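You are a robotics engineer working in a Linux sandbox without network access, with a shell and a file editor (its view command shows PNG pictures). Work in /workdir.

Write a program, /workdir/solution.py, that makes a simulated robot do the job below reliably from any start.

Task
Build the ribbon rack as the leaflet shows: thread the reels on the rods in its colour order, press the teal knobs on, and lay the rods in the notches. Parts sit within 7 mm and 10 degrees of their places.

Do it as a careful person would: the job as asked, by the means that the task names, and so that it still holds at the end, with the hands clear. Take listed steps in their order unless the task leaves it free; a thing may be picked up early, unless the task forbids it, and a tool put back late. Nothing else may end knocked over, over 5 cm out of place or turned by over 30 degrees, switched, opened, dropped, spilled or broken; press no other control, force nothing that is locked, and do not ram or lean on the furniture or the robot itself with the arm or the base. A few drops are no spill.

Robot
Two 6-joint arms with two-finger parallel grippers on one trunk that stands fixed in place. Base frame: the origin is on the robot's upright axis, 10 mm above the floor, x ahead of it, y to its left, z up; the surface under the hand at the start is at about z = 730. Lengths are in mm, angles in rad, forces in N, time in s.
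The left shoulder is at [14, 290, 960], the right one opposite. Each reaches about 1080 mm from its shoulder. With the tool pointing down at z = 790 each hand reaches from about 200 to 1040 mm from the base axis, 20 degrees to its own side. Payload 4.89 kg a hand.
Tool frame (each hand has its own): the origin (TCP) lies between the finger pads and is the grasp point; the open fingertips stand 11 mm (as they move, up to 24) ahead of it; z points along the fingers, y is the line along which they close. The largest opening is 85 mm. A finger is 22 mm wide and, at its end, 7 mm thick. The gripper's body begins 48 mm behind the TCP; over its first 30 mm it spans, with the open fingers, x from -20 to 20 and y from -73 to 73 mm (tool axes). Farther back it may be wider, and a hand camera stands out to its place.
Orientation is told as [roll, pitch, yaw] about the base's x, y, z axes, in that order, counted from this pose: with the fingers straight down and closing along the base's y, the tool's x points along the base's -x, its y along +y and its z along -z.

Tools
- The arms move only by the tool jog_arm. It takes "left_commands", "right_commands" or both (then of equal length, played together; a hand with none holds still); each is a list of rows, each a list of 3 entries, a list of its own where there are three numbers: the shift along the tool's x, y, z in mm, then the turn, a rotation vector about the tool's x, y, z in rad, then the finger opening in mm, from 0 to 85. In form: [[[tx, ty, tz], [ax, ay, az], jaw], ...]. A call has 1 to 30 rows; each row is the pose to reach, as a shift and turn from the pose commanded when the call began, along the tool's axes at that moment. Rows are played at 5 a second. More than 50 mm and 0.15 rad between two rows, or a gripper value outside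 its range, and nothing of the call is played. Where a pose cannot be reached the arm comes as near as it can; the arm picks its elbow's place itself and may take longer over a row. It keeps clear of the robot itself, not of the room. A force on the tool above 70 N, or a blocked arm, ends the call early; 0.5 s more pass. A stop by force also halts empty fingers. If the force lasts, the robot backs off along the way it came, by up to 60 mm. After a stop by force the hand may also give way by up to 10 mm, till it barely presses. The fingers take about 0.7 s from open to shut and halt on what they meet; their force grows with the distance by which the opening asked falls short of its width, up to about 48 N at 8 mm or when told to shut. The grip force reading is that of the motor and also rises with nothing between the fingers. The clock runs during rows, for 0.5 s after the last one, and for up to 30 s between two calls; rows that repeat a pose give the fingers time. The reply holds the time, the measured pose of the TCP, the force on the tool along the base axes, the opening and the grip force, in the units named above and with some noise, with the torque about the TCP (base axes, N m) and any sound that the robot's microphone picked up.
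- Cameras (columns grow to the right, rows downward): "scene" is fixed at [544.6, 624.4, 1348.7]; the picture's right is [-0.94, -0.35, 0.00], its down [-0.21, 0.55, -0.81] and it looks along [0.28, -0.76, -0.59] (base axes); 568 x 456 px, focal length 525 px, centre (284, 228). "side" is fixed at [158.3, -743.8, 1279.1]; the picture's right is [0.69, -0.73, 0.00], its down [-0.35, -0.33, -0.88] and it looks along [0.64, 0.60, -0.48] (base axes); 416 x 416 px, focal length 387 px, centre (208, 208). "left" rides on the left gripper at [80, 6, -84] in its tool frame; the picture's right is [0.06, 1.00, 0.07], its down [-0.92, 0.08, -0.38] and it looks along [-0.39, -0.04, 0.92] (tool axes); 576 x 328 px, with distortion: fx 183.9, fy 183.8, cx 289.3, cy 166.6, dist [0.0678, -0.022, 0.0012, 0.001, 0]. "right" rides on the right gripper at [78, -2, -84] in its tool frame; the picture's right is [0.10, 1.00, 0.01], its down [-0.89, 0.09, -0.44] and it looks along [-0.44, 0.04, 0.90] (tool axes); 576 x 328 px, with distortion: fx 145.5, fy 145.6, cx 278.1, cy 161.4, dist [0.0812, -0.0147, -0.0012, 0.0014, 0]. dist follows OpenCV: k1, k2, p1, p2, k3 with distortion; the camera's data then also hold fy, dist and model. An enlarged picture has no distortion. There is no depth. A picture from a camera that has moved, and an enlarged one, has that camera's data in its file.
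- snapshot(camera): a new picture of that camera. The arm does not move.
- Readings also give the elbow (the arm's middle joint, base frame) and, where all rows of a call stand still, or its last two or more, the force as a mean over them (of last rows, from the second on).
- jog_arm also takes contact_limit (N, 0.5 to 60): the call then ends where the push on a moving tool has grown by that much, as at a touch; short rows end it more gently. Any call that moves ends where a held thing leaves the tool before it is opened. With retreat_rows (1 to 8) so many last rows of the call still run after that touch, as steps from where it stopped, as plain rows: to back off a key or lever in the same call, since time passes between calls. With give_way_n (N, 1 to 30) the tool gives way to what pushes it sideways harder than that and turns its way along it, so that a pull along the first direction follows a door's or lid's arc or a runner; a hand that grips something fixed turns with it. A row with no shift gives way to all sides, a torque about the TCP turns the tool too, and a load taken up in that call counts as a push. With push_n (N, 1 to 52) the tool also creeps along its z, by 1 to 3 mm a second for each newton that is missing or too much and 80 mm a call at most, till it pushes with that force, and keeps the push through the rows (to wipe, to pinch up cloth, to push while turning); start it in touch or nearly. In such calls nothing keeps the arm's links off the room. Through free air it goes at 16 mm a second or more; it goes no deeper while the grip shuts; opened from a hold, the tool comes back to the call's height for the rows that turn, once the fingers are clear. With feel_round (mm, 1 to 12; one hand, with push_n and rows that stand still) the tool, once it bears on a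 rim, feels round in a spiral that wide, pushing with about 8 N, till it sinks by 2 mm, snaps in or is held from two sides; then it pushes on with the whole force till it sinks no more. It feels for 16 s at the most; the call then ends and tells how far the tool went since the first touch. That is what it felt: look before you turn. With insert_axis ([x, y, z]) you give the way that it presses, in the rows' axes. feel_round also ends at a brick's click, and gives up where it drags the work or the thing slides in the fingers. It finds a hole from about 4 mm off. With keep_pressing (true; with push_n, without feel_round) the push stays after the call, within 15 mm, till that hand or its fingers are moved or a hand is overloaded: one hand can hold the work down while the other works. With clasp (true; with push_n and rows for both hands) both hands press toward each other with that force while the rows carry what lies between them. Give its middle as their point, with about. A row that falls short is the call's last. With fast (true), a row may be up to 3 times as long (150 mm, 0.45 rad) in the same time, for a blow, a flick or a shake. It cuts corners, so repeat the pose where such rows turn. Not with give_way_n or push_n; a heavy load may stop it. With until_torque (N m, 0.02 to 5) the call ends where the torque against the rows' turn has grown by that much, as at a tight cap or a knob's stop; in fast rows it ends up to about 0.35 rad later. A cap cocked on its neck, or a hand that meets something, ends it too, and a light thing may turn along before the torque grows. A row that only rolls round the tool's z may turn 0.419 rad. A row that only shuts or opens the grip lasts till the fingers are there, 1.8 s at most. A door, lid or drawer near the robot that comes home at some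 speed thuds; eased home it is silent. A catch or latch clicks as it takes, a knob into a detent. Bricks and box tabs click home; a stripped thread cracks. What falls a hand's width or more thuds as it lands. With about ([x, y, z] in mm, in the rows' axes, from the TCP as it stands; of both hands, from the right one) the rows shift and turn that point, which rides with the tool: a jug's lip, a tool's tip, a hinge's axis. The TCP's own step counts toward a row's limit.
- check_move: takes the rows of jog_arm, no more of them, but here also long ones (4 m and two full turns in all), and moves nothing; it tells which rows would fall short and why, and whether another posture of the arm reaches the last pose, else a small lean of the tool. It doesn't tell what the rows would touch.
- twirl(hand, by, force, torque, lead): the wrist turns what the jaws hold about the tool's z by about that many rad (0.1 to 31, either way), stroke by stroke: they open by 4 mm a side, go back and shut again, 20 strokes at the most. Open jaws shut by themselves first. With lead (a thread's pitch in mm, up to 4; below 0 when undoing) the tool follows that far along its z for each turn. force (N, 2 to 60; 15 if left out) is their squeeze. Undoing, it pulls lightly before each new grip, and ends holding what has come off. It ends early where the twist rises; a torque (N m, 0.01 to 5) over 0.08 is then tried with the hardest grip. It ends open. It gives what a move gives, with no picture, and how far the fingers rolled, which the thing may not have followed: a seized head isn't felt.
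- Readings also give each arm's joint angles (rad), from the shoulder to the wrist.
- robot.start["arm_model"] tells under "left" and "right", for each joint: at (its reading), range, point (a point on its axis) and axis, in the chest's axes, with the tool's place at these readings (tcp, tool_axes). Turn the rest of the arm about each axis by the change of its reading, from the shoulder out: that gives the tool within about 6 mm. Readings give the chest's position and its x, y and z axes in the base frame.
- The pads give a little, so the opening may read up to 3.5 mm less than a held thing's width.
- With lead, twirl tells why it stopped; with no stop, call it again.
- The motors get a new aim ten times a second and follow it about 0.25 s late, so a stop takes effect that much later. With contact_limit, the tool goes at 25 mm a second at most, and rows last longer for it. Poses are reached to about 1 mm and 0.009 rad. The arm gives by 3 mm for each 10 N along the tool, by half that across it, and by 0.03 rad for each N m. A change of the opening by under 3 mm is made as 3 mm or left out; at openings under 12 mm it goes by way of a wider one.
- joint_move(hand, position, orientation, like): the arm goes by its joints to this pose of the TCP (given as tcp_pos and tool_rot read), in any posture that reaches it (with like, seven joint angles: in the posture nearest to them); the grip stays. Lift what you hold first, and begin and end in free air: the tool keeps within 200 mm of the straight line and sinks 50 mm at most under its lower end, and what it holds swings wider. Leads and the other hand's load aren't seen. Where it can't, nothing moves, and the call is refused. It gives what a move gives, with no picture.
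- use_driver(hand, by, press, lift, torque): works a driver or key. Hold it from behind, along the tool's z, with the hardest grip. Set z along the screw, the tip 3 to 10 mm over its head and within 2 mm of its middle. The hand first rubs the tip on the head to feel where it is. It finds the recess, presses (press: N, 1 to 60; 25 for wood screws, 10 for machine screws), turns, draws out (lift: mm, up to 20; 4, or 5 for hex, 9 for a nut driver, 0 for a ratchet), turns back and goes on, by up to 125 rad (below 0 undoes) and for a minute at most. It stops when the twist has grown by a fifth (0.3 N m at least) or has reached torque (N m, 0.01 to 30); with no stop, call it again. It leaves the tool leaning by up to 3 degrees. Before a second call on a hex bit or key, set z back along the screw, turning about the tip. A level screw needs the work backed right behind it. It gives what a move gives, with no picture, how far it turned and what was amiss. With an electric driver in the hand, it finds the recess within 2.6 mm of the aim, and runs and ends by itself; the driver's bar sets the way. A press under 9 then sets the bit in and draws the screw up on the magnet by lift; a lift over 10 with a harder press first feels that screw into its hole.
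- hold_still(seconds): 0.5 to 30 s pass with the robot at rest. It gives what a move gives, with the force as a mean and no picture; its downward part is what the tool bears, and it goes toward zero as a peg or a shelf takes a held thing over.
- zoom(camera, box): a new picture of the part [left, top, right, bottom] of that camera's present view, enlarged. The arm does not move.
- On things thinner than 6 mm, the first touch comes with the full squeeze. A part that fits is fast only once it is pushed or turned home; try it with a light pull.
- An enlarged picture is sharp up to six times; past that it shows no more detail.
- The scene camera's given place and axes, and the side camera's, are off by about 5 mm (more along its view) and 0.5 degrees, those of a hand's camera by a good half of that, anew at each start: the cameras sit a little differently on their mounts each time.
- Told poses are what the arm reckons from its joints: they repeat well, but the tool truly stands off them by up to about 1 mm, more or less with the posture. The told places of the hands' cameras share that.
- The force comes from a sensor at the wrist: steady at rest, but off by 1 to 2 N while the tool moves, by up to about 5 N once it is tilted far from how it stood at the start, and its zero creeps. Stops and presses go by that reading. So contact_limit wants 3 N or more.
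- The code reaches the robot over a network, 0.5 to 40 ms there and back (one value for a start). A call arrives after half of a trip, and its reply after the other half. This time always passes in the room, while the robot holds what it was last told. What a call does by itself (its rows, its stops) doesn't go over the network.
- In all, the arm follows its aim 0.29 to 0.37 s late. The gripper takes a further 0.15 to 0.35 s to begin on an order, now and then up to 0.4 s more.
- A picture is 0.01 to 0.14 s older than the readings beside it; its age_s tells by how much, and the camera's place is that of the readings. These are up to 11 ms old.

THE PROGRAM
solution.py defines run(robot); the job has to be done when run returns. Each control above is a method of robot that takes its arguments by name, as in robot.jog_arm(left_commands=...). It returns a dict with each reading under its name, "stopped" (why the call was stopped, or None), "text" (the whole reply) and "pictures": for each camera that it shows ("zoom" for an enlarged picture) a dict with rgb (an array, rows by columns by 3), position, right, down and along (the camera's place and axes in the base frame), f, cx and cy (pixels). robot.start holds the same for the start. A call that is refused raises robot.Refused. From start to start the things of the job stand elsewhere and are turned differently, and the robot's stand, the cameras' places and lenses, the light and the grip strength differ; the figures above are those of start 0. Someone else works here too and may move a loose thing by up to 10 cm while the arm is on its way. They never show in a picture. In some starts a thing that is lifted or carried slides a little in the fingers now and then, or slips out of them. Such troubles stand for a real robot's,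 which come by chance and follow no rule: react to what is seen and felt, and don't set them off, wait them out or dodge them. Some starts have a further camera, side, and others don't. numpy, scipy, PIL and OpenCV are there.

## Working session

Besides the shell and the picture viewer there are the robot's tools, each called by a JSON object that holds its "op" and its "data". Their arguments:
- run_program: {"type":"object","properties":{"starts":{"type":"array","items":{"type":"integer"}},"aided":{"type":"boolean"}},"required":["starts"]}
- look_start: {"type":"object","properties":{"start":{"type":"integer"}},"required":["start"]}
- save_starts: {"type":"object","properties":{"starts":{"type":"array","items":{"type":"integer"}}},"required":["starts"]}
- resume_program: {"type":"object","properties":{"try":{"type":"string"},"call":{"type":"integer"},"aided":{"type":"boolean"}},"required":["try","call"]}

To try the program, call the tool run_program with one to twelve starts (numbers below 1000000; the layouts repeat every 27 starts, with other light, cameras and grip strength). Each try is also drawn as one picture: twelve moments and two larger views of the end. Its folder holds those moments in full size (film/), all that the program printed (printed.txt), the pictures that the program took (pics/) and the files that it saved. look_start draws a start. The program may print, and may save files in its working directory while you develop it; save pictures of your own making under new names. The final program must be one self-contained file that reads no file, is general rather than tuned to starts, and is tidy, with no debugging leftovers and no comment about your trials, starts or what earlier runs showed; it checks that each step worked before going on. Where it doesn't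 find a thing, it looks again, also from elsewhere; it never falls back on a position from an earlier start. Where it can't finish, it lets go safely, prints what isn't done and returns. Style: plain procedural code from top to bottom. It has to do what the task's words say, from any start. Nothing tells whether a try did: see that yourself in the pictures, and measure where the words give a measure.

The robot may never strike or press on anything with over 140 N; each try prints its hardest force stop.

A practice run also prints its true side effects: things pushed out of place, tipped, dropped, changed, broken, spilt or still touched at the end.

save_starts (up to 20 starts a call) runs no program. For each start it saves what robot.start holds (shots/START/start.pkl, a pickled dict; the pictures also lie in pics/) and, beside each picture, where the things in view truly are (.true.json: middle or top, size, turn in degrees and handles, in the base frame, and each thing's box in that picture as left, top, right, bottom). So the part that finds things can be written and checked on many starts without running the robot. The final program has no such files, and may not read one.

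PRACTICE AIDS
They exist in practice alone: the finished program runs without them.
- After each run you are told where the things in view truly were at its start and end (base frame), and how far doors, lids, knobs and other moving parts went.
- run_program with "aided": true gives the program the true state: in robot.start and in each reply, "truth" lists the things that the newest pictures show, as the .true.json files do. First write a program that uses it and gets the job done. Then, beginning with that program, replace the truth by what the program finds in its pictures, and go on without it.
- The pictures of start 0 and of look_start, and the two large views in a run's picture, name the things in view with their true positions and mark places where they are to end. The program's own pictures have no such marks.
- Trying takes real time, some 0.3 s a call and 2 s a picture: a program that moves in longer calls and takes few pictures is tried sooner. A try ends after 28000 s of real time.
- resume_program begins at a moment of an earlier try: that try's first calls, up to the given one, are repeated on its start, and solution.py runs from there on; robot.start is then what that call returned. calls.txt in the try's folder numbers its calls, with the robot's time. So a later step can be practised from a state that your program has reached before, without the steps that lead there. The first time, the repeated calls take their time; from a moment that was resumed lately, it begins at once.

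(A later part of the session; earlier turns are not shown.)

```bash
cd /workdir && cat src/a_head.py src/b_geom.py src/c_see.py
```

```text
"""Build the ribbon rack: sides into the base, reels onto the rods, knobs on, rods into the notches."""
import itertools

import cv2
import numpy as np
from scipy import ndimage
from scipy.optimize import least_squares, linear_sum_assignment
from scipy.spatial import cKDTree
from scipy.spatial.transform import Rotation

HANDS = ("left", "right")
OTHER = {"left": "right", "right": "left"}
OUTWARD = {"left": 1, "right": -1}
X, Y, Z = np.eye(3)
FINGERS_DOWN = np.diag([-1.0, 1.0, -1.0])


def rectangle(x0, x1, y0, y1, z):
    return [(x0, y0, z), (x1, y0, z), (x1, y1, z), (x0, y1, z)]


def reel_shape(radius):
    return {"drums": [(radius, -8.8, 8.8)], "pitch": 3, "finish": "any",
            "circles": [(r, z) for r in (5.9, 9.45, radius - 3.05, radius) for z in (-8.8, 8.8)],
            "spots": [((radius / 2 + 3.2) * np.cos(k), (radius / 2 + 3.2) * np.sin(k), 8.8) for k in range(25)]}


# The kit's proportions in mm. Its actual size is measured as one factor, job["scale"].
SIDE_OUTLINE = [(-70, 0), (-70, 50.3), (-64, 56.3), (-47, 56.3), (-44, 53.3), (-44, 32.8), (-28, 32.8), (-28, 53.3),
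                (-25, 56.3), (-8, 56.3), (13, 91.3), (25, 91.3), (28, 88.3), (28, 67.8), (44, 67.8), (44, 88.3),
                (47, 91.3), (64, 91.3), (70, 85.3), (70, 0), (40, 0), (40, -14), (-40, -14), (-40, 0)]
SHAPES = {
    "ribbon": reel_shape(25),
    "twine": reel_shape(20),
    "rod": {"drums": [(16, 0, 12), (7.1, 12, 25.3), (12, 25.3, 28.3), (4.9, 28.3, 147.5)], "pitch": 2.5,
            "circles": [(15.7, 0.5), (15.7, 12), (12, 25.3), (12, 28.3), (3.2, 150)],
            "finish": "wood", "spots": [(0, 0, z) for z in range(5, 145, 10)]},
    "knob": {"drums": [(12, 0, 3), (7.5, 3, 16), (16, 16.3, 27.7)], "pitch": 2,
             "circles": [(5.2, 0), (12, 0), (12, 3), (15.7, 16.3), (15.7, 27.7)],
             "finish": "teal", "spots": rectangle(-7, 7, -7, 7, 22)},
    "side": {"plates": [(SIDE_OUTLINE, 4)], "pitch": 4,
             "loops": [[(x, y, z) for y, z in SIDE_OUTLINE] for x in (-4, 4)] + [[(-4, y, z), (4, y, z)] for y, z in SIDE_OUTLINE],
             "body": "wood", "finish": "any", "spots": [(0, 0, 45)]},
    "base": {"blocks": [((-85, -75, -18), (85, 75, 0))], "pitch": 4,
             "loops": [rectangle(-85, 85, -75, 75, 0), rectangle(-40, 40, -75, -57.6, 0),
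                       rectangle(60.6, 69.4, -40.5, 40.5, 0), rectangle(-69.4, -60.6, -40.5, 40.5, 0)],
             "body": "wood", "finish": "pink", "spots": [(x, y, 0) for x in range(-35, 36, 10) for y in (-71, -61)]},
    "board": {"blocks": [((-121, -204, -8), (121, 123, 0)), ((-40, 66, 0), (40, 94, 10.5))], "drums": [(23, 0, 7.5)],
              "circles": [(17.5, 7.5), (23, 7.5)], "loops": [rectangle(-121, 121, -204, 123, 0)], "pitch": 5,
              "finish": "wood", "spots": rectangle(-100, 100, -180, 100, 0) + rectangle(-50, 50, -100, 30, 0)},
    "leaflet": {"blocks": [((-200, -10, -150), (200, 292, 0))], "pitch": 4,
                "loops": [rectangle(-200, 200, 0, 289, 0), rectangle(71.3, 183, 10.8, 108.8, 0),
                          rectangle(90.5, 163.7, 67.6, 99, 0), rectangle(90.5, 163.7, 23.5, 49, 0)],
                "finish": "print", "spots": rectangle(80, 175, 55, 62, 0)},
}
COLLAR, REEL, KNOB_SEAT, ROD_TIP = 28.2, 18.0, 138.5, 150.0
# Where a side can be taken by its edges: y, z, width, the heading of the fingers and their leans in degrees.
SIDE_EDGE_GRIPS = [(-22, 21.15, 70.3, 90, (0, 20, -20)), (-56, 28.15, 56.3, 90, (0, 20, -20)),
                   (-57, 47, 26, 0, (45, -45, 33, -33, 15, -15, 0)), (57, 82, 26, 0, (45, -45, 33, -33, 15, -15, 0))]
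SLOTS = [(-65, 0, 0), (65, 0, 0)]
NOTCHES = {"ribbon": (-83.3, 36, 75.1), "twine": (-83.3, -36, 40.1)}
LEAFLET_ROWS = {"ribbon": (71.6, 95), "twine": (27.5, 45)}
WALL_DISTANCE, ROBOT_HALF_WIDTH = 680, 560
WHOLE_TABLE = np.array([(370, 1150), (-680, 680)])
CARD = {"ribbon": (225, 225, 220), "twine": (215, 179, 134)}
COLOURS = {"red": (224, 81, 92), "pink": (230, 163, 187), "yellow": (230, 207, 84),
           "green": (127, 200, 162), "blue": (114, 167, 216), "purple": (170, 139, 210)}
Trouble = RuntimeError
job = {}


# ---------------------------------------------------------------- frames and shapes

def unit(v):
    return v / np.maximum(np.linalg.norm(v, axis=-1, keepdims=True), 1e-9)


def length(v):
    return np.linalg.norm(v, axis=-1)


def turn(vector):
    return cv2.Rodrigues(np.asarray(vector, float))[0]


def turn_vector(axes):
    return Rotation.from_matrix(axes).as_rotvec()


def frame(place=(0, 0, 0), axes=np.eye(3)):
    pose = np.eye(4)
    pose[:3, :3], pose[:3, 3] = axes, place
    return pose


def inverse(pose):
    return frame(-pose[:3, :3].T @ pose[:3, 3], pose[:3, :3].T)


def carry(pose, points):
    return np.asarray(points, float) @ pose[:3, :3].T + pose[:3, 3]


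def shifted(pose, by):
    return frame(pose[:3, 3] + by, pose[:3, :3])


def swing(start, end):
    """The smallest rotation that takes one direction to another."""
    axis = np.cross(start, end)
    if length(axis) < 1e-6:
        return np.eye(3) if start @ end > 0 else turn(np.pi * unit(np.cross(start, [0.6, 0.8, 0.1])))
    return turn(unit(axis) * np.arctan2(length(axis), start @ end))


def heading(angle):
    return np.stack([np.cos(angle), np.sin(angle), np.zeros_like(angle)], axis=-1)


def corner_distance(*overs):
    """Signed distance to a solid, from the overshoots along its independent directions."""
    overs = np.stack(overs, axis=-1)
    return length(np.maximum(overs, 0)) + np.minimum(overs.max(-1), 0)


def outline_distance(outline, points):
    start = np.asarray(outline, float)
    run = np.roll(start, -1, axis=0) - start
    u, v = points[..., :1] - start[:, 0], points[..., 1:] - start[:, 1]
    along = np.clip((u * run[:, 0] + v * run[:, 1]) / (run ** 2).sum(1), 0, 1)
    near = np.sqrt(((u - along * run[:, 0]) ** 2 + (v - along * run[:, 1]) ** 2).min(-1))
    crossed = ((v < 0) != (v < run[:, 1])) & ((u * run[:, 1] < v * run[:, 0]) == (run[:, 1] > 0))
    return np.where(crossed.sum(-1) % 2, -near, near)


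def solid_distance(shape, points):
    """Signed distance of points, given in the shape's own frame, from its surface."""
    x, y, z = np.moveaxis(points, -1, 0)
    gaps = [np.full(x.shape, np.inf)]
    for radius, low, high in shape.get("drums", []) + shape.get("bulk", []):
        gaps.append(corner_distance(np.hypot(x, y) - radius, np.maximum(low - z, z - high)))
    for low, high in shape.get("blocks", ()):
        gaps.append(corner_distance(*np.moveaxis(np.maximum(low - points, points - high), -1, 0)))
    for outline, half in shape.get("plates", ()):
        gaps.append(corner_distance(outline_distance(outline, points[..., 1:]), np.abs(x) - half))
    if "balls" in shape:
        gaps.append((length(points[..., None, :] - shape["balls"][:, :3]) - shape["balls"][:, 3]).min(-1))
    return np.min(gaps, axis=0)


def shape_edges(shape, pitch, eye=Z):
    """Points along a shape's edges and along its round flanks as the eye sees them, and their directions."""
    points, ways, lines = [np.empty((0, 3))], [np.empty((0, 3))], []
    for radius, z in shape.get("circles", ()):
        angles = np.linspace(0, 2 * np.pi, max(16, int(6.3 * radius / pitch)), endpoint=False)
        points.append(radius * heading(angles) + z * Z)
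        ways.append(heading(angles + np.pi / 2))
    for loop in shape.get("loops", ()):
        lines += zip(np.array(loop, float), np.roll(loop, -1, axis=0))
    for radius, low, high in shape.get("drums", ()):
        angles = np.arange(4) * np.pi / 2
        if length(eye[:2]) > radius:
            angles = np.arctan2(eye[1], eye[0]) + np.arccos(radius / length(eye[:2])) * np.array([-1, 1])
        lines += [(radius * heading(a) + low * Z, radius * heading(a) + high * Z) for a in angles]
    for start, end in lines:
        count = int(length(end - start) / pitch)
        points.append(start + np.outer((np.arange(count) + 0.5) / max(count, 1), end - start))
        ways.append(np.tile(unit(end - start), (count, 1)))
    return np.vstack(points), np.vstack(ways)


def hidden_by(shape, points, eye):
    """Which points the shape hides from the eye, all in the shape's frame. A plate's face isn't seen at a glancing angle."""
    if "plates" in shape and abs(eye[0]) < 0.15 * length(eye):
        eye = eye * [0, 1, 1]
    steps = np.array([0.7, 1.5, 2.5, 4, 6, 8, 10, 12, 14, 17, 20, 24, 28, 33, 39, 46, 54, 63, 74, 90])
    sight = points[:, None] + unit(eye - points)[:, None] * steps[:, None]
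    return (solid_distance(shape, sight) < -0.1).any(1)


# ---------------------------------------------------------------- pictures

def told_camera(picture):
    axes = np.column_stack([picture["right"], picture["down"], picture["along"]])
    return frame(picture["position"], Rotation.from_matrix(axes).as_matrix())


def camera_of(view):
    return view["told"] @ job["camera_fix"][view["hand"]]


def project(view, points):
    local = carry(inverse(camera_of(view)), points)
    return local[..., :2] / np.maximum(local[..., 2:], 1e-3) * view["f"] + view["centre"]


def rays(view, pixels):
    local = np.concatenate([(pixels - view["centre"]) / view["f"], np.ones_like(pixels[..., :1])], axis=-1)
    return local @ camera_of(view)[:3, :3].T


def in_view(view, pixels):
    rows, columns = view["valid"].shape
    u, v = np.clip(pixels[..., 0], 0, columns - 1), np.clip(pixels[..., 1], 0, rows - 1)
    return view["valid"][v.astype(int), u.astype(int)]


def colours_at(view, points):
    pixels = project(view, points)
    pixels = np.round(pixels[in_view(view, pixels) & ~behind_others(view, points)]).astype(int)
    return view["rgb"][pixels[:, 1], pixels[:, 0]].astype(float)


def has_finish(colours, finish):
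    r, g, b = np.moveaxis(np.asarray(colours, float), -1, 0)
    return {"wood": (b < 0.88 * r) & (b < g) & (g < 1.03 * r), "pink": (r > 0.95 * g) & (b > 0.83 * g),
            "teal": (g > 1.2 * r) & (b > 0.8 * g) & (b < 1.25 * g), "print": r > 0.9 * g, "any": r >= 0}[finish]


def edge_key(pixels, angles):
    """Place and direction of an edge as one point, so that near means alike in both."""
    return np.column_stack([pixels, 4 * np.cos(2 * angles), 4 * np.sin(2 * angles)])


def make_view(hand, picture, valid=None):
    """A picture together with its colour edges, located to a fraction of a pixel."""
    rgb = picture["rgb"]
    valid = np.ones(rgb.shape[:2], bool) if valid is None else valid
    valid = ndimage.binary_erosion(valid, iterations=3)
    soft = np.log(cv2.GaussianBlur(rgb.astype(np.float32), (0, 0), 0.9) + 50)
    du, dv = (cv2.Scharr(soft, cv2.CV_32F, *order) / 32 for order in ((1, 0), (0, 1)))
    uu, uv, vv = (du * du).sum(2), (du * dv).sum(2), (dv * dv).sum(2)
    strength = np.sqrt((uu + vv + np.hypot(uu - vv, 2 * uv)) / 2)
    grain = max(0.012, 3.0 * np.percentile(strength[valid], 30))
    v, u = np.nonzero(valid & (strength > np.maximum(grain, 0.2 * cv2.dilate(strength, np.ones((7, 7))))))
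    across = np.arctan2(2 * uv[v, u], (uu - vv)[v, u]) / 2
    step = heading(across)[:, :2]
    pixels = np.column_stack([u, v]).astype(float)
    before, after = (ndimage.map_coordinates(strength, (pixels + k * step).T[::-1], order=1) for k in (-1, 1))
    peak = strength[v, u]
    crest = (peak > before) & (peak >= after) & (2 * peak - before - after > 0.12 * peak)
    pixels += step * ((after - before) / np.maximum(2 * (2 * peak - before - after), 1e-9))[:, None]
    pixels, angles = pixels[crest], across[crest] + np.pi / 2
    return {"hand": hand, "told": told_camera(picture), "f": picture["f"], "rgb": rgb, "valid": valid,
            "centre": np.array([picture["cx"], picture["cy"]]) - 0.5, "pixels": pixels, "angles": angles,
            "tree": cKDTree(edge_key(pixels, angles))}


def stitch(hand, tiles):
    """One wide view from enlarged pictures that were taken from the same place."""
    f = min(tile["f"] for tile in tiles)
    spans = np.array([[(np.array(corner) - [t["cx"], t["cy"]]) / t["f"] for corner in ((0, 0), t["rgb"].shape[1::-1])]
                      for t in tiles])
    centre = -spans.min((0, 1)) * f
    size = tuple((spans.max((0, 1)) * f + centre).astype(int))
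    total, weight = np.zeros(size[::-1] + (3,), np.float32), np.zeros(size[::-1], np.float32)
    for tile in tiles:
        k = f / tile["f"]
        warp = np.array([[k, 0, centre[0] - 0.5 - k * (tile["cx"] - 0.5)], [0, k, centre[1] - 0.5 - k * (tile["cy"] - 0.5)]])
        inner = np.pad(np.ones(np.array(tile["rgb"].shape[:2]) - 4, np.uint8), 2)
        share = cv2.warpAffine(cv2.distanceTransform(inner, cv2.DIST_L1, 3), warp, size)
        image = cv2.warpAffine(tile["rgb"].astype(np.float32), warp, size, flags=cv2.INTER_CUBIC)
        both = (share > 0.5) & (weight > 0.5)
        if both.any():
            image *= np.median((total[both].sum(1) / weight[both] + 1) / (image[both].sum(1) + 1))
        total += image * share[..., None]
        weight += share
    rgb = np.clip(total / np.maximum(weight, 1e-3)[..., None], 0, None).astype(np.uint16)
    return make_view(hand, dict(tiles[0], rgb=rgb, f=f, cx=centre[0], cy=centre[1]), weight > 0.5)


# ---------------------------------------------------------------- fitting shapes to edges

def new_thing(kind):
    size = np.full(3, 1.0 if kind == "leaflet" else job["scale"])
    return {"kind": kind, "name": kind, "shape": SHAPES[kind], "pose": None, "size": size, "match": 0.0}


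def points_of(thing, points):
    return carry(thing["pose"], np.asarray(points) * thing["size"])


def own_points(thing, points):
    return carry(inverse(thing["pose"]), points) / thing["size"]


def outline_of(thing):
    if "outline" not in thing["shape"]:
        thing["shape"]["outline"] = shape_edges(thing["shape"], 6)[0]
    return points_of(thing, thing["shape"]["outline"])


def middle_of(thing):
    points = own_points(thing, outline_of(thing))
    return points_of(thing, (points.min(0) + points.max(0)) / 2)


def rod_shape(reels, knob):
    """The shape of a rod with reels, which have some play, and perhaps the knob on it. Its core is what has none."""
    radius, top = reels[0]["shape"]["drums"][0][0], COLLAR + REEL * len(reels)
    stack, rims = [(radius, COLLAR, top)], [(radius, COLLAR), (radius, top), (radius - 3.05, top), (9.45, top)]
    drums, circles = SHAPES["rod"]["drums"], SHAPES["rod"]["circles"]
    core = {"drums": [(4.9, top, 147.5)], "circles": circles[-1:], "pitch": 1}
    if knob:
        drums = drums[:-1] + [(radius, low + KNOB_SEAT, high + KNOB_SEAT) for radius, low, high in SHAPES["knob"]["drums"]]
        circles = circles[:-1] + [(radius, z + KNOB_SEAT) for radius, z in SHAPES["knob"]["circles"]]
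        core = {"drums": drums, "bulk": stack, "circles": circles, "pitch": 2}
    return {"drums": drums + stack, "circles": circles + rims, "pitch": 2.5, "play": 0.4, "core": core,
            "body": "any", "finish": "teal" if knob else "any", "spots": rectangle(-5, 5, -5, 5, KNOB_SEAT + 25)}


def distance_to(thing, points):
    return solid_distance(thing["shape"], own_points(thing, points)) * thing["size"][0]


def without(view, things):
    """The view less the parts that these things cover."""
    valid = view["valid"].astype(np.uint8)
    for thing in things:
        if thing["pose"] is not None:
            points = outline_of(thing)
            points = points[carry(inverse(camera_of(view)), points)[:, 2] > 20]
            if len(points):
                cv2.fillConvexPoly(valid, cv2.convexHull(project(view, points).astype(np.int32)), 0)
    return dict(view, valid=valid > 0)


def among_others(view, thing, extra=()):
    """The view, knowing of the other things that may hide parts of this one."""
    eye, middle = camera_of(view)[:3, 3], middle_of(thing)
    shares = np.linspace(0, 1, 20)
    sight, girth = eye + np.outer(shares, middle - eye), shares * length(outline_of(thing) - middle).max() + 20
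    others = [other for other in placed_things([thing["name"]]) if other["kind"] != "board"] + list(extra)
    return dict(view, others=[other for other in others if (distance_to(other, sight) < girth).any()])


def behind_others(view, points):
    eye = camera_of(view)[:3, 3]
    hidden, ranges = np.zeros(len(points), bool), length(eye - points)
    for other in view.get("others", ()):
        open_rays, along = np.nonzero(~hidden)[0], np.full(len(points), 3.0)
        for _ in range(16):
            if len(open_rays):
                gaps = distance_to(other, (points + (eye - points) * (along / ranges)[:, None])[open_rays])
                hidden[open_rays] = gaps < 0.2
                along[open_rays] += np.maximum(gaps, 2)
                open_rays = np.nonzero(~hidden & (along < ranges))[0]
    return hidden


def colour_of(thing, views, spots):
    colours = np.vstack([colours_at(view, points_of(thing, spots)) for view in views])
    return np.median(colours, axis=0) if len(colours) else np.zeros(3)


def tint(colour):
    """A colour without its brightness."""
    logs = np.log(np.asarray(colour, float) + 10)
    return logs - logs.mean(-1, keepdims=True)


def reel_tint(reel, views):
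    """The tint of a reel's label as it would be in white light, judged against the bare card round its hole."""
    hub = 7.7 * heading(np.arange(25.0)) + 8.8 * Z
    tints = [tint(colour_of(reel, [view], reel["shape"]["spots"])) - tint(colour_of(reel, [view], hub))
             for view in views if own_points(reel, camera_of(view)[:3, 3])[2] > 30]
    return np.median(tints or [np.zeros(3)], axis=0) + tint(CARD[reel["kind"]])


def visible_edges(thing, view):
    """The edge points of a thing that a view should show, in the frame of its shape."""
    eye = own_points(thing, camera_of(view)[:3, 3])
    points, ways = shape_edges(thing["shape"], thing["shape"]["pitch"], eye)
    keep = in_view(view, project(view, points_of(thing, points))) & (length(np.cross(ways, unit(eye - points))) > 0.15)
    keep[keep] = ~hidden_by(thing["shape"], points[keep], eye)
    keep[keep] = ~behind_others(view, points_of(thing, points[keep]))
    return points[keep], ways[keep]


def match_edges(view, points, ways):
    """For each edge point: the normal of the sight plane through the nearest like edge, and its distance off it."""
    pixels = project(view, points)
    run = project(view, points + 0.1 * ways) - pixels
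    angles = np.arctan2(run[:, 1], run[:, 0])
    eye = camera_of(view)[:3, 3]
    if not len(view["pixels"]):
        return np.zeros_like(points), np.zeros(len(points)), np.full(len(points), 1e3), np.ones(len(points))
    _, nearest = view["tree"].query(edge_key(pixels, angles))
    normals = unit(np.cross(rays(view, view["pixels"][nearest]), ways))
    off = ((points - eye) * normals).sum(1)
    pixel = (points - eye) @ camera_of(view)[:3, 2] / view["f"]
    apart = np.maximum(np.abs(off), (length(view["pixels"][nearest] - pixels) - 1) * pixel)
    apart[np.abs(np.sin(view["angles"][nearest] - angles)) > 0.4] = 1e3
    return normals, off, apart, pixel


def fit(thing, views, shift=5.0, rise=5.0, tilt=0.0, spin=0.1, grow=0.0, reach=3.0):
    """A copy of the thing, moved within the given freedoms until its edges lie on those in the views.

    Its "match" is the share of its edges that were found.
    """
    thing = dict(thing, match=0.0)
    stiffness = np.diag(1 / np.maximum([shift, shift, rise, tilt, tilt, spin, grow], 1e-5) ** 2)
    moved, rounds = np.zeros(7), int(5 + 3 * np.log(reach))
    fewest = 0.3 * len(shape_edges(thing["shape"], thing["shape"]["pitch"])[0])
    for count in range(rounds):
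        if count in (0, rounds - 4):
            edges = [(view, *visible_edges(thing, view)) for view in views]
            edges = [entry for entry in edges if len(entry[1]) >= 20]
            views = [entry[0] for entry in edges]
            if not edges:
                return dict(thing, match=0.0)
        place, axes = thing["pose"][:3, 3], thing["pose"][:3, :3]
        normal, pull, hits = stiffness.copy(), -stiffness @ moved, []
        for view, points, ways in edges:
            arms = points_of(thing, points) - place
            normals, off, apart, pixel = match_edges(view, place + arms, ways @ axes.T)
            fine = 0.5 * pixel + (0.15 if len(views) == 1 else 0.35) + thing["shape"].get("play", 0)
            weight = 0.2 / fine ** 2 / (1 + (apart / np.maximum(reach * 0.65 ** count, fine)) ** 2) ** 2
            rows = np.column_stack([normals, np.cross(arms, normals), (arms * normals).sum(1)])
            normal += rows.T @ (rows * weight[:, None])
            pull -= rows.T @ (weight * off)
            hits.append(apart < 1.3 * fine)
        step = np.linalg.solve(normal, pull)
        moved += step
        hits = np.concatenate(hits)
        thing.update(pose=frame(place + step[:3], turn(step[3:6]) @ axes),
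                     size=thing["size"] * (1 + step[6]), match=hits.sum() / max(len(hits) + 8, fewest))
    return thing
```

```bash
cd /workdir && cat src/d_find.py src/e_arm.py src/f_move.py
```

```text
# ---------------------------------------------------------------- searching the table

def edge_slopes(view, finish):
    """For each edge beside such a finish: where its ray runs per mm of fall, and its class (12 headings, or upright)."""
    beside = view["pixels"] + np.multiply.outer([-2, 2], heading(view["angles"] + np.pi / 2)[:, :2])
    u, v = np.moveaxis(beside.round().astype(int), -1, 0)
    sight = rays(view, view["pixels"])
    ahead = rays(view, view["pixels"] + heading(view["angles"])[:, :2])
    falls = (sight[:, 2] < -0.2) & in_view(view, view["pixels"]) & has_finish(view["rgb"][v, u], finish).any(0)
    slopes = sight[falls, :2] / -sight[falls, 2:]
    run = ahead[falls, :2] / -ahead[falls, 2:] - slopes
    angles = np.arctan2(run[:, 1], run[:, 0])
    upright = np.abs(np.sin(angles - np.arctan2(slopes[:, 1], slopes[:, 0]))) < 0.2
    classes = np.floor(angles * 12 / np.pi).astype(int)
    return (np.vstack([slopes, slopes, slopes[upright]]).astype(np.float32),
            np.concatenate([classes % 12, (classes + 1) % 12, np.full(upright.sum(), 12)]))


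def edge_maps(views, slopes, grid, z):
    """How well the views agree that an edge of each class passes over each cell of the grid at this height."""
    rows, columns = grid.shape[:2]
    cell = grid[1, 0, 0] - grid[0, 0, 0]
    total, cover = np.zeros((13, rows, columns), np.uint8), 2.0
    for view, (slope, classes) in zip(views, slopes):
        eye = camera_of(view)[:3, 3]
        i, j = (slope * np.float32((eye[2] - z) / cell) + np.float32((eye - grid[0, 0])[:2] / cell + 0.5)).astype(int).T
        inside = (i > 0) & (i < rows) & (j > 0) & (j < columns)
        total[classes[inside], i[inside], j[inside]] += 1
        cover = cover + in_view(view, project(view, grid[::4, ::4] + z * Z)).astype(np.float32)
    maps = total / cv2.resize(cover, (columns, rows))
    textures = [cv2.dilate(cv2.blur(layer, (11, 11)), np.ones((9, 9))) for layer in maps]
    return [np.maximum(cv2.GaussianBlur(layer, (0, 0), 0.8) - texture, -0.02) for layer, texture in zip(maps, textures)]


def likely_poses(thing, views, slopes, area, turns, count):
    """Votes and poses of the best places for a thing that keeps its height and lean, with its best turn at each."""
    cell = 2.0 if len(turns) == 1 else 3.0
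    grid = np.stack(np.meshgrid(np.arange(*area[0], cell), np.arange(*area[1], cell), 0.0, indexing="ij"), -1)[:, :, 0]
    eye = own_points(thing, thing["pose"][:3, 3] + 1e4 * Z)
    points, ways = shape_edges(thing["shape"], 2 * thing["shape"]["pitch"], eye)
    keep = ~hidden_by(thing["shape"], points, eye)
    points, ways = points_of(thing, points[keep]), ways[keep] @ thing["pose"][:3, :3].T
    upright, level = np.abs(ways[:, 2]) > 0.8, np.abs(ways[:, 2]) < 0.3
    top = points[:, 2].max()
    storeys = np.where(upright, 15 * np.ceil((top - points[:, 2]) / 15), 3 * np.round((top - points[:, 2]) / 3))
    rows, columns = grid.shape[:2]
    rim = int(length(points[:, :2]).max() / cell) + 2
    votes = np.zeros((len(turns), rows, columns), np.float32)
    for storey in np.unique(storeys[upright | level]):
        maps = [np.pad(layer, rim) for layer in edge_maps(views, slopes, grid, top - storey)]
        here = (upright | level) & (storeys == storey)
        for vote, angle in zip(votes, turns):
            offsets = np.round(points[here] @ turn(angle * Z).T / cell).astype(int) + rim
            classes = np.round((np.arctan2(ways[here, 1], ways[here, 0]) + angle) * 12 / np.pi).astype(int) % 12
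            for (i, j, _), layer in zip(offsets, np.where(upright[here], 12, classes)):
                vote += maps[layer][i:i + rows, j:j + columns]
    best = votes.max(0)
    peaks = np.argwhere(best == ndimage.maximum_filter(best, min(rim, 25)))
    peaks = peaks[np.argsort(-best[tuple(peaks.T)])[:count]]
    return [(best[i, j] / len(points), frame(grid[i, j], turn(turns[votes[:, i, j].argmax()] * Z)) @ thing["pose"])
            for i, j in peaks]


def resting_poses(thing, fallen):
    """The ways a thing lies on a surface at the origin: as it is laid out, or after falling over."""
    s, kind = thing["size"][0], thing["kind"]
    if kind in CARD:
        ways = [(thing["shape"]["drums"][0][0], 90)] if fallen else [(8.8, 0)]
    elif thing.get("reels"):
        radius = thing["reels"][0]["shape"]["drums"][0][0]
        ways = [(radius - 1, 90), (radius - 8, 80), (radius + 20, 100)] if fallen else [(0, 0)]
    elif fallen:
        ways = {"knob": [(16, 90), (28, 180), (12, 76)], "rod": [(17, 94), (16, 85)], "side": [(4, 90), (4, -90)]}.get(kind, [])
    elif kind == "leaflet":
        return [frame(8 * Z, turn(-np.pi / 2 * Z) @ turn(np.pi / 3 * X))]
    else:
        ways = [({"knob": 0, "rod": 0, "side": 14, "base": 18, "board": 8}[kind], 0)]
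    return [frame(height * s * Z, turn(np.radians(lean) * Y)) for height, lean in ways]


def overlaps(thing, other):
    if "board" in (thing["kind"], other["kind"]):
        return thing["kind"] == other["kind"] and length(middle_of(thing) - middle_of(other)) < 200
    return distance_to(other, middle_of(thing)) < -1 or length(middle_of(thing) - middle_of(other)) < 18


def best_fit(guesses, views, **freedoms):
    return max((fit(guess, views, **freedoms) for guess in guesses), key=lambda thing: thing["match"])


def fit_core(thing, view, slides, **freedoms):
    """A loaded rod, set right by the wood and the knob alone, which may have slid so far within the reels."""
    if "core" not in thing["shape"]:
        return thing
    guesses = [dict(thing, shape=thing["shape"]["core"], pose=thing["pose"] @ frame(slide * Z)) for slide in slides]
    core = best_fit(guesses, [view], reach=1.5, **freedoms)
    note("  core", core["match"], (core["pose"] - thing["pose"])[:3, 3])  # dbg
    return dict(thing, pose=core["pose"]) if core["match"] > 0.35 else thing


def nearest_views(thing, views, share=0.5, count=6):
    """The nearest views that take in such a share of the thing, not mostly hidden, and of a reel one of its faces."""
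    outline, middle = outline_of(thing), middle_of(thing)
    if thing["kind"] in CARD:
        views = [view for view in views if abs(unit(camera_of(view)[:3, 3] - middle) @ thing["pose"][:3, 2]) > 0.25]
    showing = (among_others(view, thing) for view in sorted(views, key=lambda view: length(camera_of(view)[:3, 3] - middle))
               if in_view(view, project(view, outline)).mean() > share)
    return list(itertools.islice((view for view in showing if behind_others(view, outline).mean() < 1.15 - share), count))


def order_shown(rod, view):
    """How well the colours along a loaded rod's flank agree with those of its reels, from -1 to 1."""
    eye, radius = own_points(rod, camera_of(view)[:3, 3]), rod["reels"][0]["shape"]["drums"][0][0]
    flank = radius * heading(np.arctan2(eye[1], eye[0]) + np.linspace(-0.6, 0.6, 25)) + np.outer(np.linspace(2, 16, 25), Z)
    seen = [colours_at(view, points_of(rod, flank + (COLLAR + k * REEL) * Z)).sum(0) / 25 for k in range(len(rod["reels"]))]
    return (contrasts(seen) * contrasts([COLOURS[reel["colour"]] for reel in rod["reels"]])).sum()


def looks_right(thing, views):
    if views and thing.get("knob") and thing["pose"][2, 2] < 0.9:
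        return np.median([order_shown(thing, view) for view in views]) > 0.7
    return bool(views) and has_finish(colour_of(thing, views, thing["shape"]["spots"]), thing["shape"]["finish"])


def settle_guess(guess, views):
    """Fit a rough guess. One that matches half is tried again from a little aside, or leaning."""
    kind, views = guess["kind"], nearest_views(guess, views)
    may_lean = len(views) > 1 and kind not in ("base", "board", "leaflet")
    freedoms = dict(shift=15, rise=15, tilt=0.2 * may_lean, grow=0.03 * (kind == "leaflet"))
    thing = fit(guess, views, reach=4, **freedoms)
    if kind == "base" and not looks_right(thing, views):
        thing = fit(dict(thing, pose=thing["pose"] @ frame(axes=turn(np.pi * Z))), views, **freedoms)
    if thing.get("knob"):
        ends = [np.eye(4), frame((KNOB_SEAT + 28) * Z, turn(np.pi * X))]
        guesses = [dict(thing, pose=thing["pose"] @ end @ frame(slide * Z)) for end in ends for slide in range(-18, 19, 6)]
        thing = max((rough_fit(guess, views) for guess in guesses), key=lambda other: other["match"])
    elif 0.3 < thing["match"] < 0.75 and len(views) > 1:
        nudges = [frame(5 * way) for way in (X, -X, Y, -Y)]
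        if kind in CARD:
            nudges = [frame(8 * Z, turn(0.25 * way)) @ frame(-8 * Z) for way in (X, -X, Y, -Y)]
        thing = best_fit([thing] + [dict(thing, pose=thing["pose"] @ nudge) for nudge in nudges], views, **freedoms)
    if thing["match"] > 0.45 and may_lean:
        thing = fit(thing, views, reach=2, **freedoms)
    if not looks_right(thing, views):
        thing["match"] *= 0.5
    elif kind in CARD:
        if own_points(thing, camera_of(views[0])[:3, 3])[2] < 0:
            thing["pose"] = thing["pose"] @ frame(axes=turn(np.pi * X))
        thing["tint"] = reel_tint(thing, views)
    return thing


def rough_fit(guess, views):
    views = nearest_views(guess, views, count=3)
    thing = fit(guess, views, reach=5, shift=15, rise=15, tilt=0.2)
    return dict(thing, match=thing["match"] * (1 if looks_right(thing, views) else 0.5))


def search(thing, views, floors, count, fallen=False, area=WHOLE_TABLE):
    """Copies of the thing fitted wherever the views may show it on one of the floors, the best first."""
    voters = [without(view, [other for other in placed_things() if other["kind"] in ("side", "rod") and not fallen]) for view in views]
    slopes = [edge_slopes(view, thing["shape"].get("body", thing["shape"]["finish"])) for view in voters]
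    votes, found = [], []
    for rest, floor in itertools.product(resting_poses(thing, fallen), floors):
        turns = {"board": np.arange(0, 360, 2), "leaflet": np.arange(-40, 40, 1.5)}.get(thing["kind"], np.arange(0, 360, 4))
        if "loops" not in thing["shape"] and abs(rest[2, 2]) > 0.99:
            turns = [0.0]
        votes += likely_poses(dict(thing, pose=shifted(rest, floor * Z)), voters, slopes, area, np.radians(turns), count + 30)
    guesses = (dict(thing, pose=pose) for _, pose in sorted(votes, key=lambda vote: -vote[0])[:250])
    guesses = (guess for guess in guesses if not any(overlaps(guess, other) for other in placed_things([thing["name"]])))
    if fallen:
        guesses = sorted((rough_fit(guess, views) for guess in guesses), key=lambda guess: -guess["match"])
    for guess in guesses:
        if not any(overlaps(guess, other) for other in found if other["match"] > 0.75):
            found.append(settle_guess(guess, views))
        if len(found) == count:
            break
    return sorted(found, key=lambda other: -other["match"])


# ---------------------------------------------------------------- the arms and the room they need

def tool(hand):
    reading = job["reading"]
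    return frame(reading[hand + "_tcp_pos"], tool_axes(*reading[hand + "_tool_rot"]))


def tool_axes(roll, pitch, yaw):
    return Rotation.from_euler("xyz", [roll, pitch, yaw]).as_matrix() @ FINGERS_DOWN


def posture(hand, place, pointing):
    """The arm for tool places and directions: its joints from wrist to elbow, the last axis but one, spare reach."""
    foot = np.array([60.0, 420 * OUTWARD[hand], 960])
    wrist = place - 242 * pointing
    out = (wrist - foot)[..., :2]
    pan = np.arctan2(out[..., 1], out[..., 0]) + OUTWARD[hand] * np.arcsin(np.minimum(134 / length(out), 1))
    across = heading(pan + np.pi / 2)
    bend = np.cross(pointing, across)
    knuckle = wrist - 100 * unit(bend)
    forearm = knuckle + 134 * OUTWARD[hand] * across
    span, along = length(forearm - foot), unit(forearm - foot)
    run = np.clip((span ** 2 + 425 ** 2 - 392 ** 2) / (2 * span), 0, 425)[..., None]
    elbow = foot + run * along + np.sqrt(425 ** 2 - run ** 2) * np.cross(along, across)
    spare = np.minimum.reduce([815 - span, span - 260, length(out) - 270, np.minimum(wrist, knuckle)[..., 0] - 205,
                               300 * (length(bend) - 0.4), 300 * ((unit(bend) * heading(pan)).sum(-1) + 0.1)])
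    return np.stack([wrist, knuckle, forearm, elbow], axis=-2), unit(bend), spare


def roll_of(hand, poses):
    """The angle of the last joint."""
    bend = posture(hand, poses[..., :3, 3], poses[..., :3, 2])[1]
    return np.arctan2((poses[..., :3, 0] * np.cross(poses[..., :3, 2], bend)).sum(-1), -(poses[..., :3, 0] * bend).sum(-1))


def pose_with_roll(hand, place, pointing, roll):
    bend = posture(hand, place, pointing)[1]
    x = np.sin(roll) * np.cross(pointing, bend) - np.cos(roll) * bend
    return frame(place, np.column_stack([x, np.cross(pointing, x), pointing]))


def spare_reach(hand, poses):
    return np.minimum(posture(hand, poses[..., :3, 3], poses[..., :3, 2])[2], 200 * (2.95 - np.abs(roll_of(hand, poses))))


def fingertip(opening):
    """How far the fingertips stand ahead of the TCP."""
    return np.sqrt(57.15 ** 2 - (opening / 2 - 5.4) ** 2) - 32.5


def finger_balls(opening):
    """Balls (x, y, z, radius) that fill the fingers and the palm, in the tool's frame."""
    y, z = opening / 2, fingertip(opening)
    quarter = [(7.5, y + 3.8, z - 3.8, 4), (2.5, y + 3.8, z - 3.8, 4), (4, y + 7.3, z - 12, 7.7), (4, y + 7.3, z - 23, 7.7),
               (4, y + 7.3, z - 34, 7.7), (6, y + 12, z - 47, 11), (5, y + 22, z - 48, 11),
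               (0, y / 2 + 44, z / 2 - 65, 10), (0, 62, -80, 12), (11, y / 2 + 10, z / 2 - 62, 9),
               (0, 45, -84, 12), (0, 24, -85, 20), (9, 14, -59, 12), (9, 0, -59, 12)]
    return np.unique([(i * a, j * b, c, r) for a, b, c, r in quarter for i in (-1, 1) for j in (-1, 1)], axis=0)


def arm_balls(hand, poses, opening):
    """Centres and radii of balls that fill the hand, its camera, the wrist and the forearm."""
    camera = carry(job["mount"][hand], -13 * Z)
    balls = np.vstack([finger_balls(opening), (*camera, 20), (55, 0, -116, 16), (-40, 10, -102, 20), (-40, -10, -102, 20),
                       (0, 0, -120, 41), (0, 0, -155, 43), (0, 0, -195, 46)])
    shares = np.array([(1, 0, 0, 0), (0.5, 0.5, 0, 0), (0, 1, 0, 0), (0, 0.5, 0.5, 0)]
                      + [(0, 0, 1 - share, share) for share in np.linspace(0, 1, 6)])
    joints = shares @ posture(hand, poses[..., :3, 3], poses[..., :3, 2])[0]
    centres = balls[:, :3] @ np.swapaxes(poses[..., :3, :3], -1, -2) + poses[..., None, :3, 3]
    return np.concatenate([centres, joints], axis=-2), np.concatenate([balls[:, 3], np.full(len(shares), 66)])


def placed_things(skip=()):
    return [thing for thing in job["things"] if thing["pose"] is not None and thing["name"] not in skip]


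def free_space(centres, radii, skip=()):
    """The gaps, up to 40 mm, between balls and the wall or what is on the table. A floor needs a much smaller gap."""
    points, radii = centres.reshape(-1, 3), np.broadcast_to(radii, centres.shape[:-1]).ravel()
    to_wall = np.maximum(WALL_DISTANCE + carry(inverse(job["bench"]), points)[:, 1], ROBOT_HALF_WIDTH + points[:, 1])
    gaps = np.minimum(job["clutter"].query(points, distance_upper_bound=106)[0], to_wall) - radii - 6
    gaps = np.minimum(np.minimum(gaps, 40), 8 * (points[:, 2] - job["table"] - radii))
    for thing in placed_things(skip):
        outline = outline_of(thing)
        near = np.maximum(outline.min(0) - 18 * Z - points, points - outline.max(0)).max(1) < gaps + radii
        floor = (thing["kind"] == "board") | ((thing["kind"] == "base") & (points[near, 2] > thing["pose"][2, 3] + radii[near]))
        gaps[near] = np.minimum(gaps[near], (distance_to(thing, points[near]) - radii[near]) * np.where(floor, 8, 1))
    return gaps.reshape(centres.shape[:-1])


def room_for(hand, poses, opening, skip=()):
    """For each pose, the least gap between the arm and the things round it, the resting other arm among them."""
    centres, radii = arm_balls(hand, poses, opening)
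    other = cKDTree(arm_balls(OTHER[hand], rest_pose(OTHER[hand]), 40)[0][-18:])
    return np.minimum(free_space(centres, radii, skip), other.query(centres, distance_upper_bound=190)[0] - 75 - radii).min(-1)


def rest_pose(hand):
    return frame((410, 365 * OUTWARD[hand], 1080), FINGERS_DOWN)


# ---------------------------------------------------------------- moving and looking

def play(paths, **options):
    """Take the hands through lists of poses. Gives the reason if that was cut short."""
    count = max(len(path) for path in paths.values())
    for first in range(0, count, 30):
        rows = {}
        for hand, path in paths.items():
            steps = [inverse(tool(hand)) @ path[min(k, len(path) - 1)] for k in range(first, min(first + 30, count))]
            rows[hand + "_commands"] = [[step[:3, 3].tolist(), turn_vector(step[:3, :3]).tolist(), float(job["opening"][hand])]
                                        for step in steps]
        job["reading"] = job["robot"].jog_arm(**rows, **options)
        sounds = {sound for sound in ("snap", "pop") if sound in job["reading"]["text"]}
        job["heard"] |= sounds
        heard(job["reading"])  # dbg
        if "pop" in sounds:
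            raise Trouble("a knob has come off")
        if job["reading"]["stopped"]:
            note("  stop", job["reading"]["stopped"][:90])  # dbg
            return job["reading"]["stopped"]
    return None


def straight(start, end, step=45.0):
    shift, twist = end[:3, 3] - start[:3, 3], turn_vector(end[:3, :3] @ start[:3, :3].T)
    count = int(max(length(shift) / step, length(twist) / 0.14)) + 1
    return [frame(start[:3, 3] + k * shift, turn(k * twist) @ start[:3, :3]) for k in np.arange(1, count + 1) / count]


def sweep(hand, start, end):
    """A straight way on which the wrist stays within its range, passing near upright if the tool's lean changes much."""
    rolls = roll_of(hand, start), roll_of(hand, end)
    count = len(straight(start, end))
    while True:
        path = [pose_with_roll(hand, (1 - k) * start[:3, 3] + k * end[:3, 3], unit((1 - k) * start[:3, 2] + k * end[:3, 2]),
                               (1 - k) * rolls[0] + k * rolls[1]) for k in np.arange(count + 1) / count]
        if count > 120 or all(len(straight(a, b)) == 1 for a, b in zip(path, path[1:])):
            return [pose for a, b in zip(path, path[1:]) for pose in straight(a, b)]
        count += 2


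def set_opening(hand, opening):
    job["opening"][hand] = opening
    play({hand: [tool(hand)]})
    return job["reading"][hand + "_width"]


def enlarge(hand, low, high):
    """An enlarged picture between two directions, given as tangents from the camera's axis."""
    lens = job["lens"][hand]
    size = np.array(lens["rgb"].shape[1::-1])
    corners = np.array([low, high], float)
    spread = np.minimum((corners ** 2).sum(1, keepdims=True), 2.5)
    corners = corners * (1 + lens["dist"][0] * spread + lens["dist"][1] * spread ** 2) * lens["f"] + [lens["cx"], lens["cy"]]
    first = np.clip(corners[0], 0, size - 40)
    box = np.concatenate([first, np.clip(corners[1], first + 40, size)])
    return job["robot"].zoom(camera=hand, box=box.round().astype(int).tolist())["pictures"]["zoom"]


def without_fingers(view):
    camera = inverse(camera_of(view)) @ tool(view["hand"])
    valid = view["valid"].astype(np.uint8)
    for *centre, radius in finger_balls(job["reading"][view["hand"] + "_width"]):
        local = carry(camera, centre)
        if local[2] > 25:
            u, v = local[:2] / local[2] * view["f"] + view["centre"]
            cv2.circle(valid, (int(u), int(v)), int(1.15 * radius / local[2] * view["f"]), 0, -1)
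    return dict(view, valid=valid > 0)


def look(hand, point, radius):
    local = carry(inverse(tool(hand) @ job["mount"][hand]), point)
    depth = max(local[2], 30)
    half = radius / depth * np.sqrt(1 + (local[:2] / depth) ** 2)
    return make_view(hand, enlarge(hand, local[:2] / depth - half, local[:2] / depth + half))


def look_wide(hand):
    return without_fingers(stitch(hand, [enlarge(hand, (left, top), (right, bottom))
                                         for left, right in ((-1.05, 0.02), (-0.02, 1.05))
                                         for top, bottom in ((-0.9, -0.28), (-0.32, 0.3))]))
```

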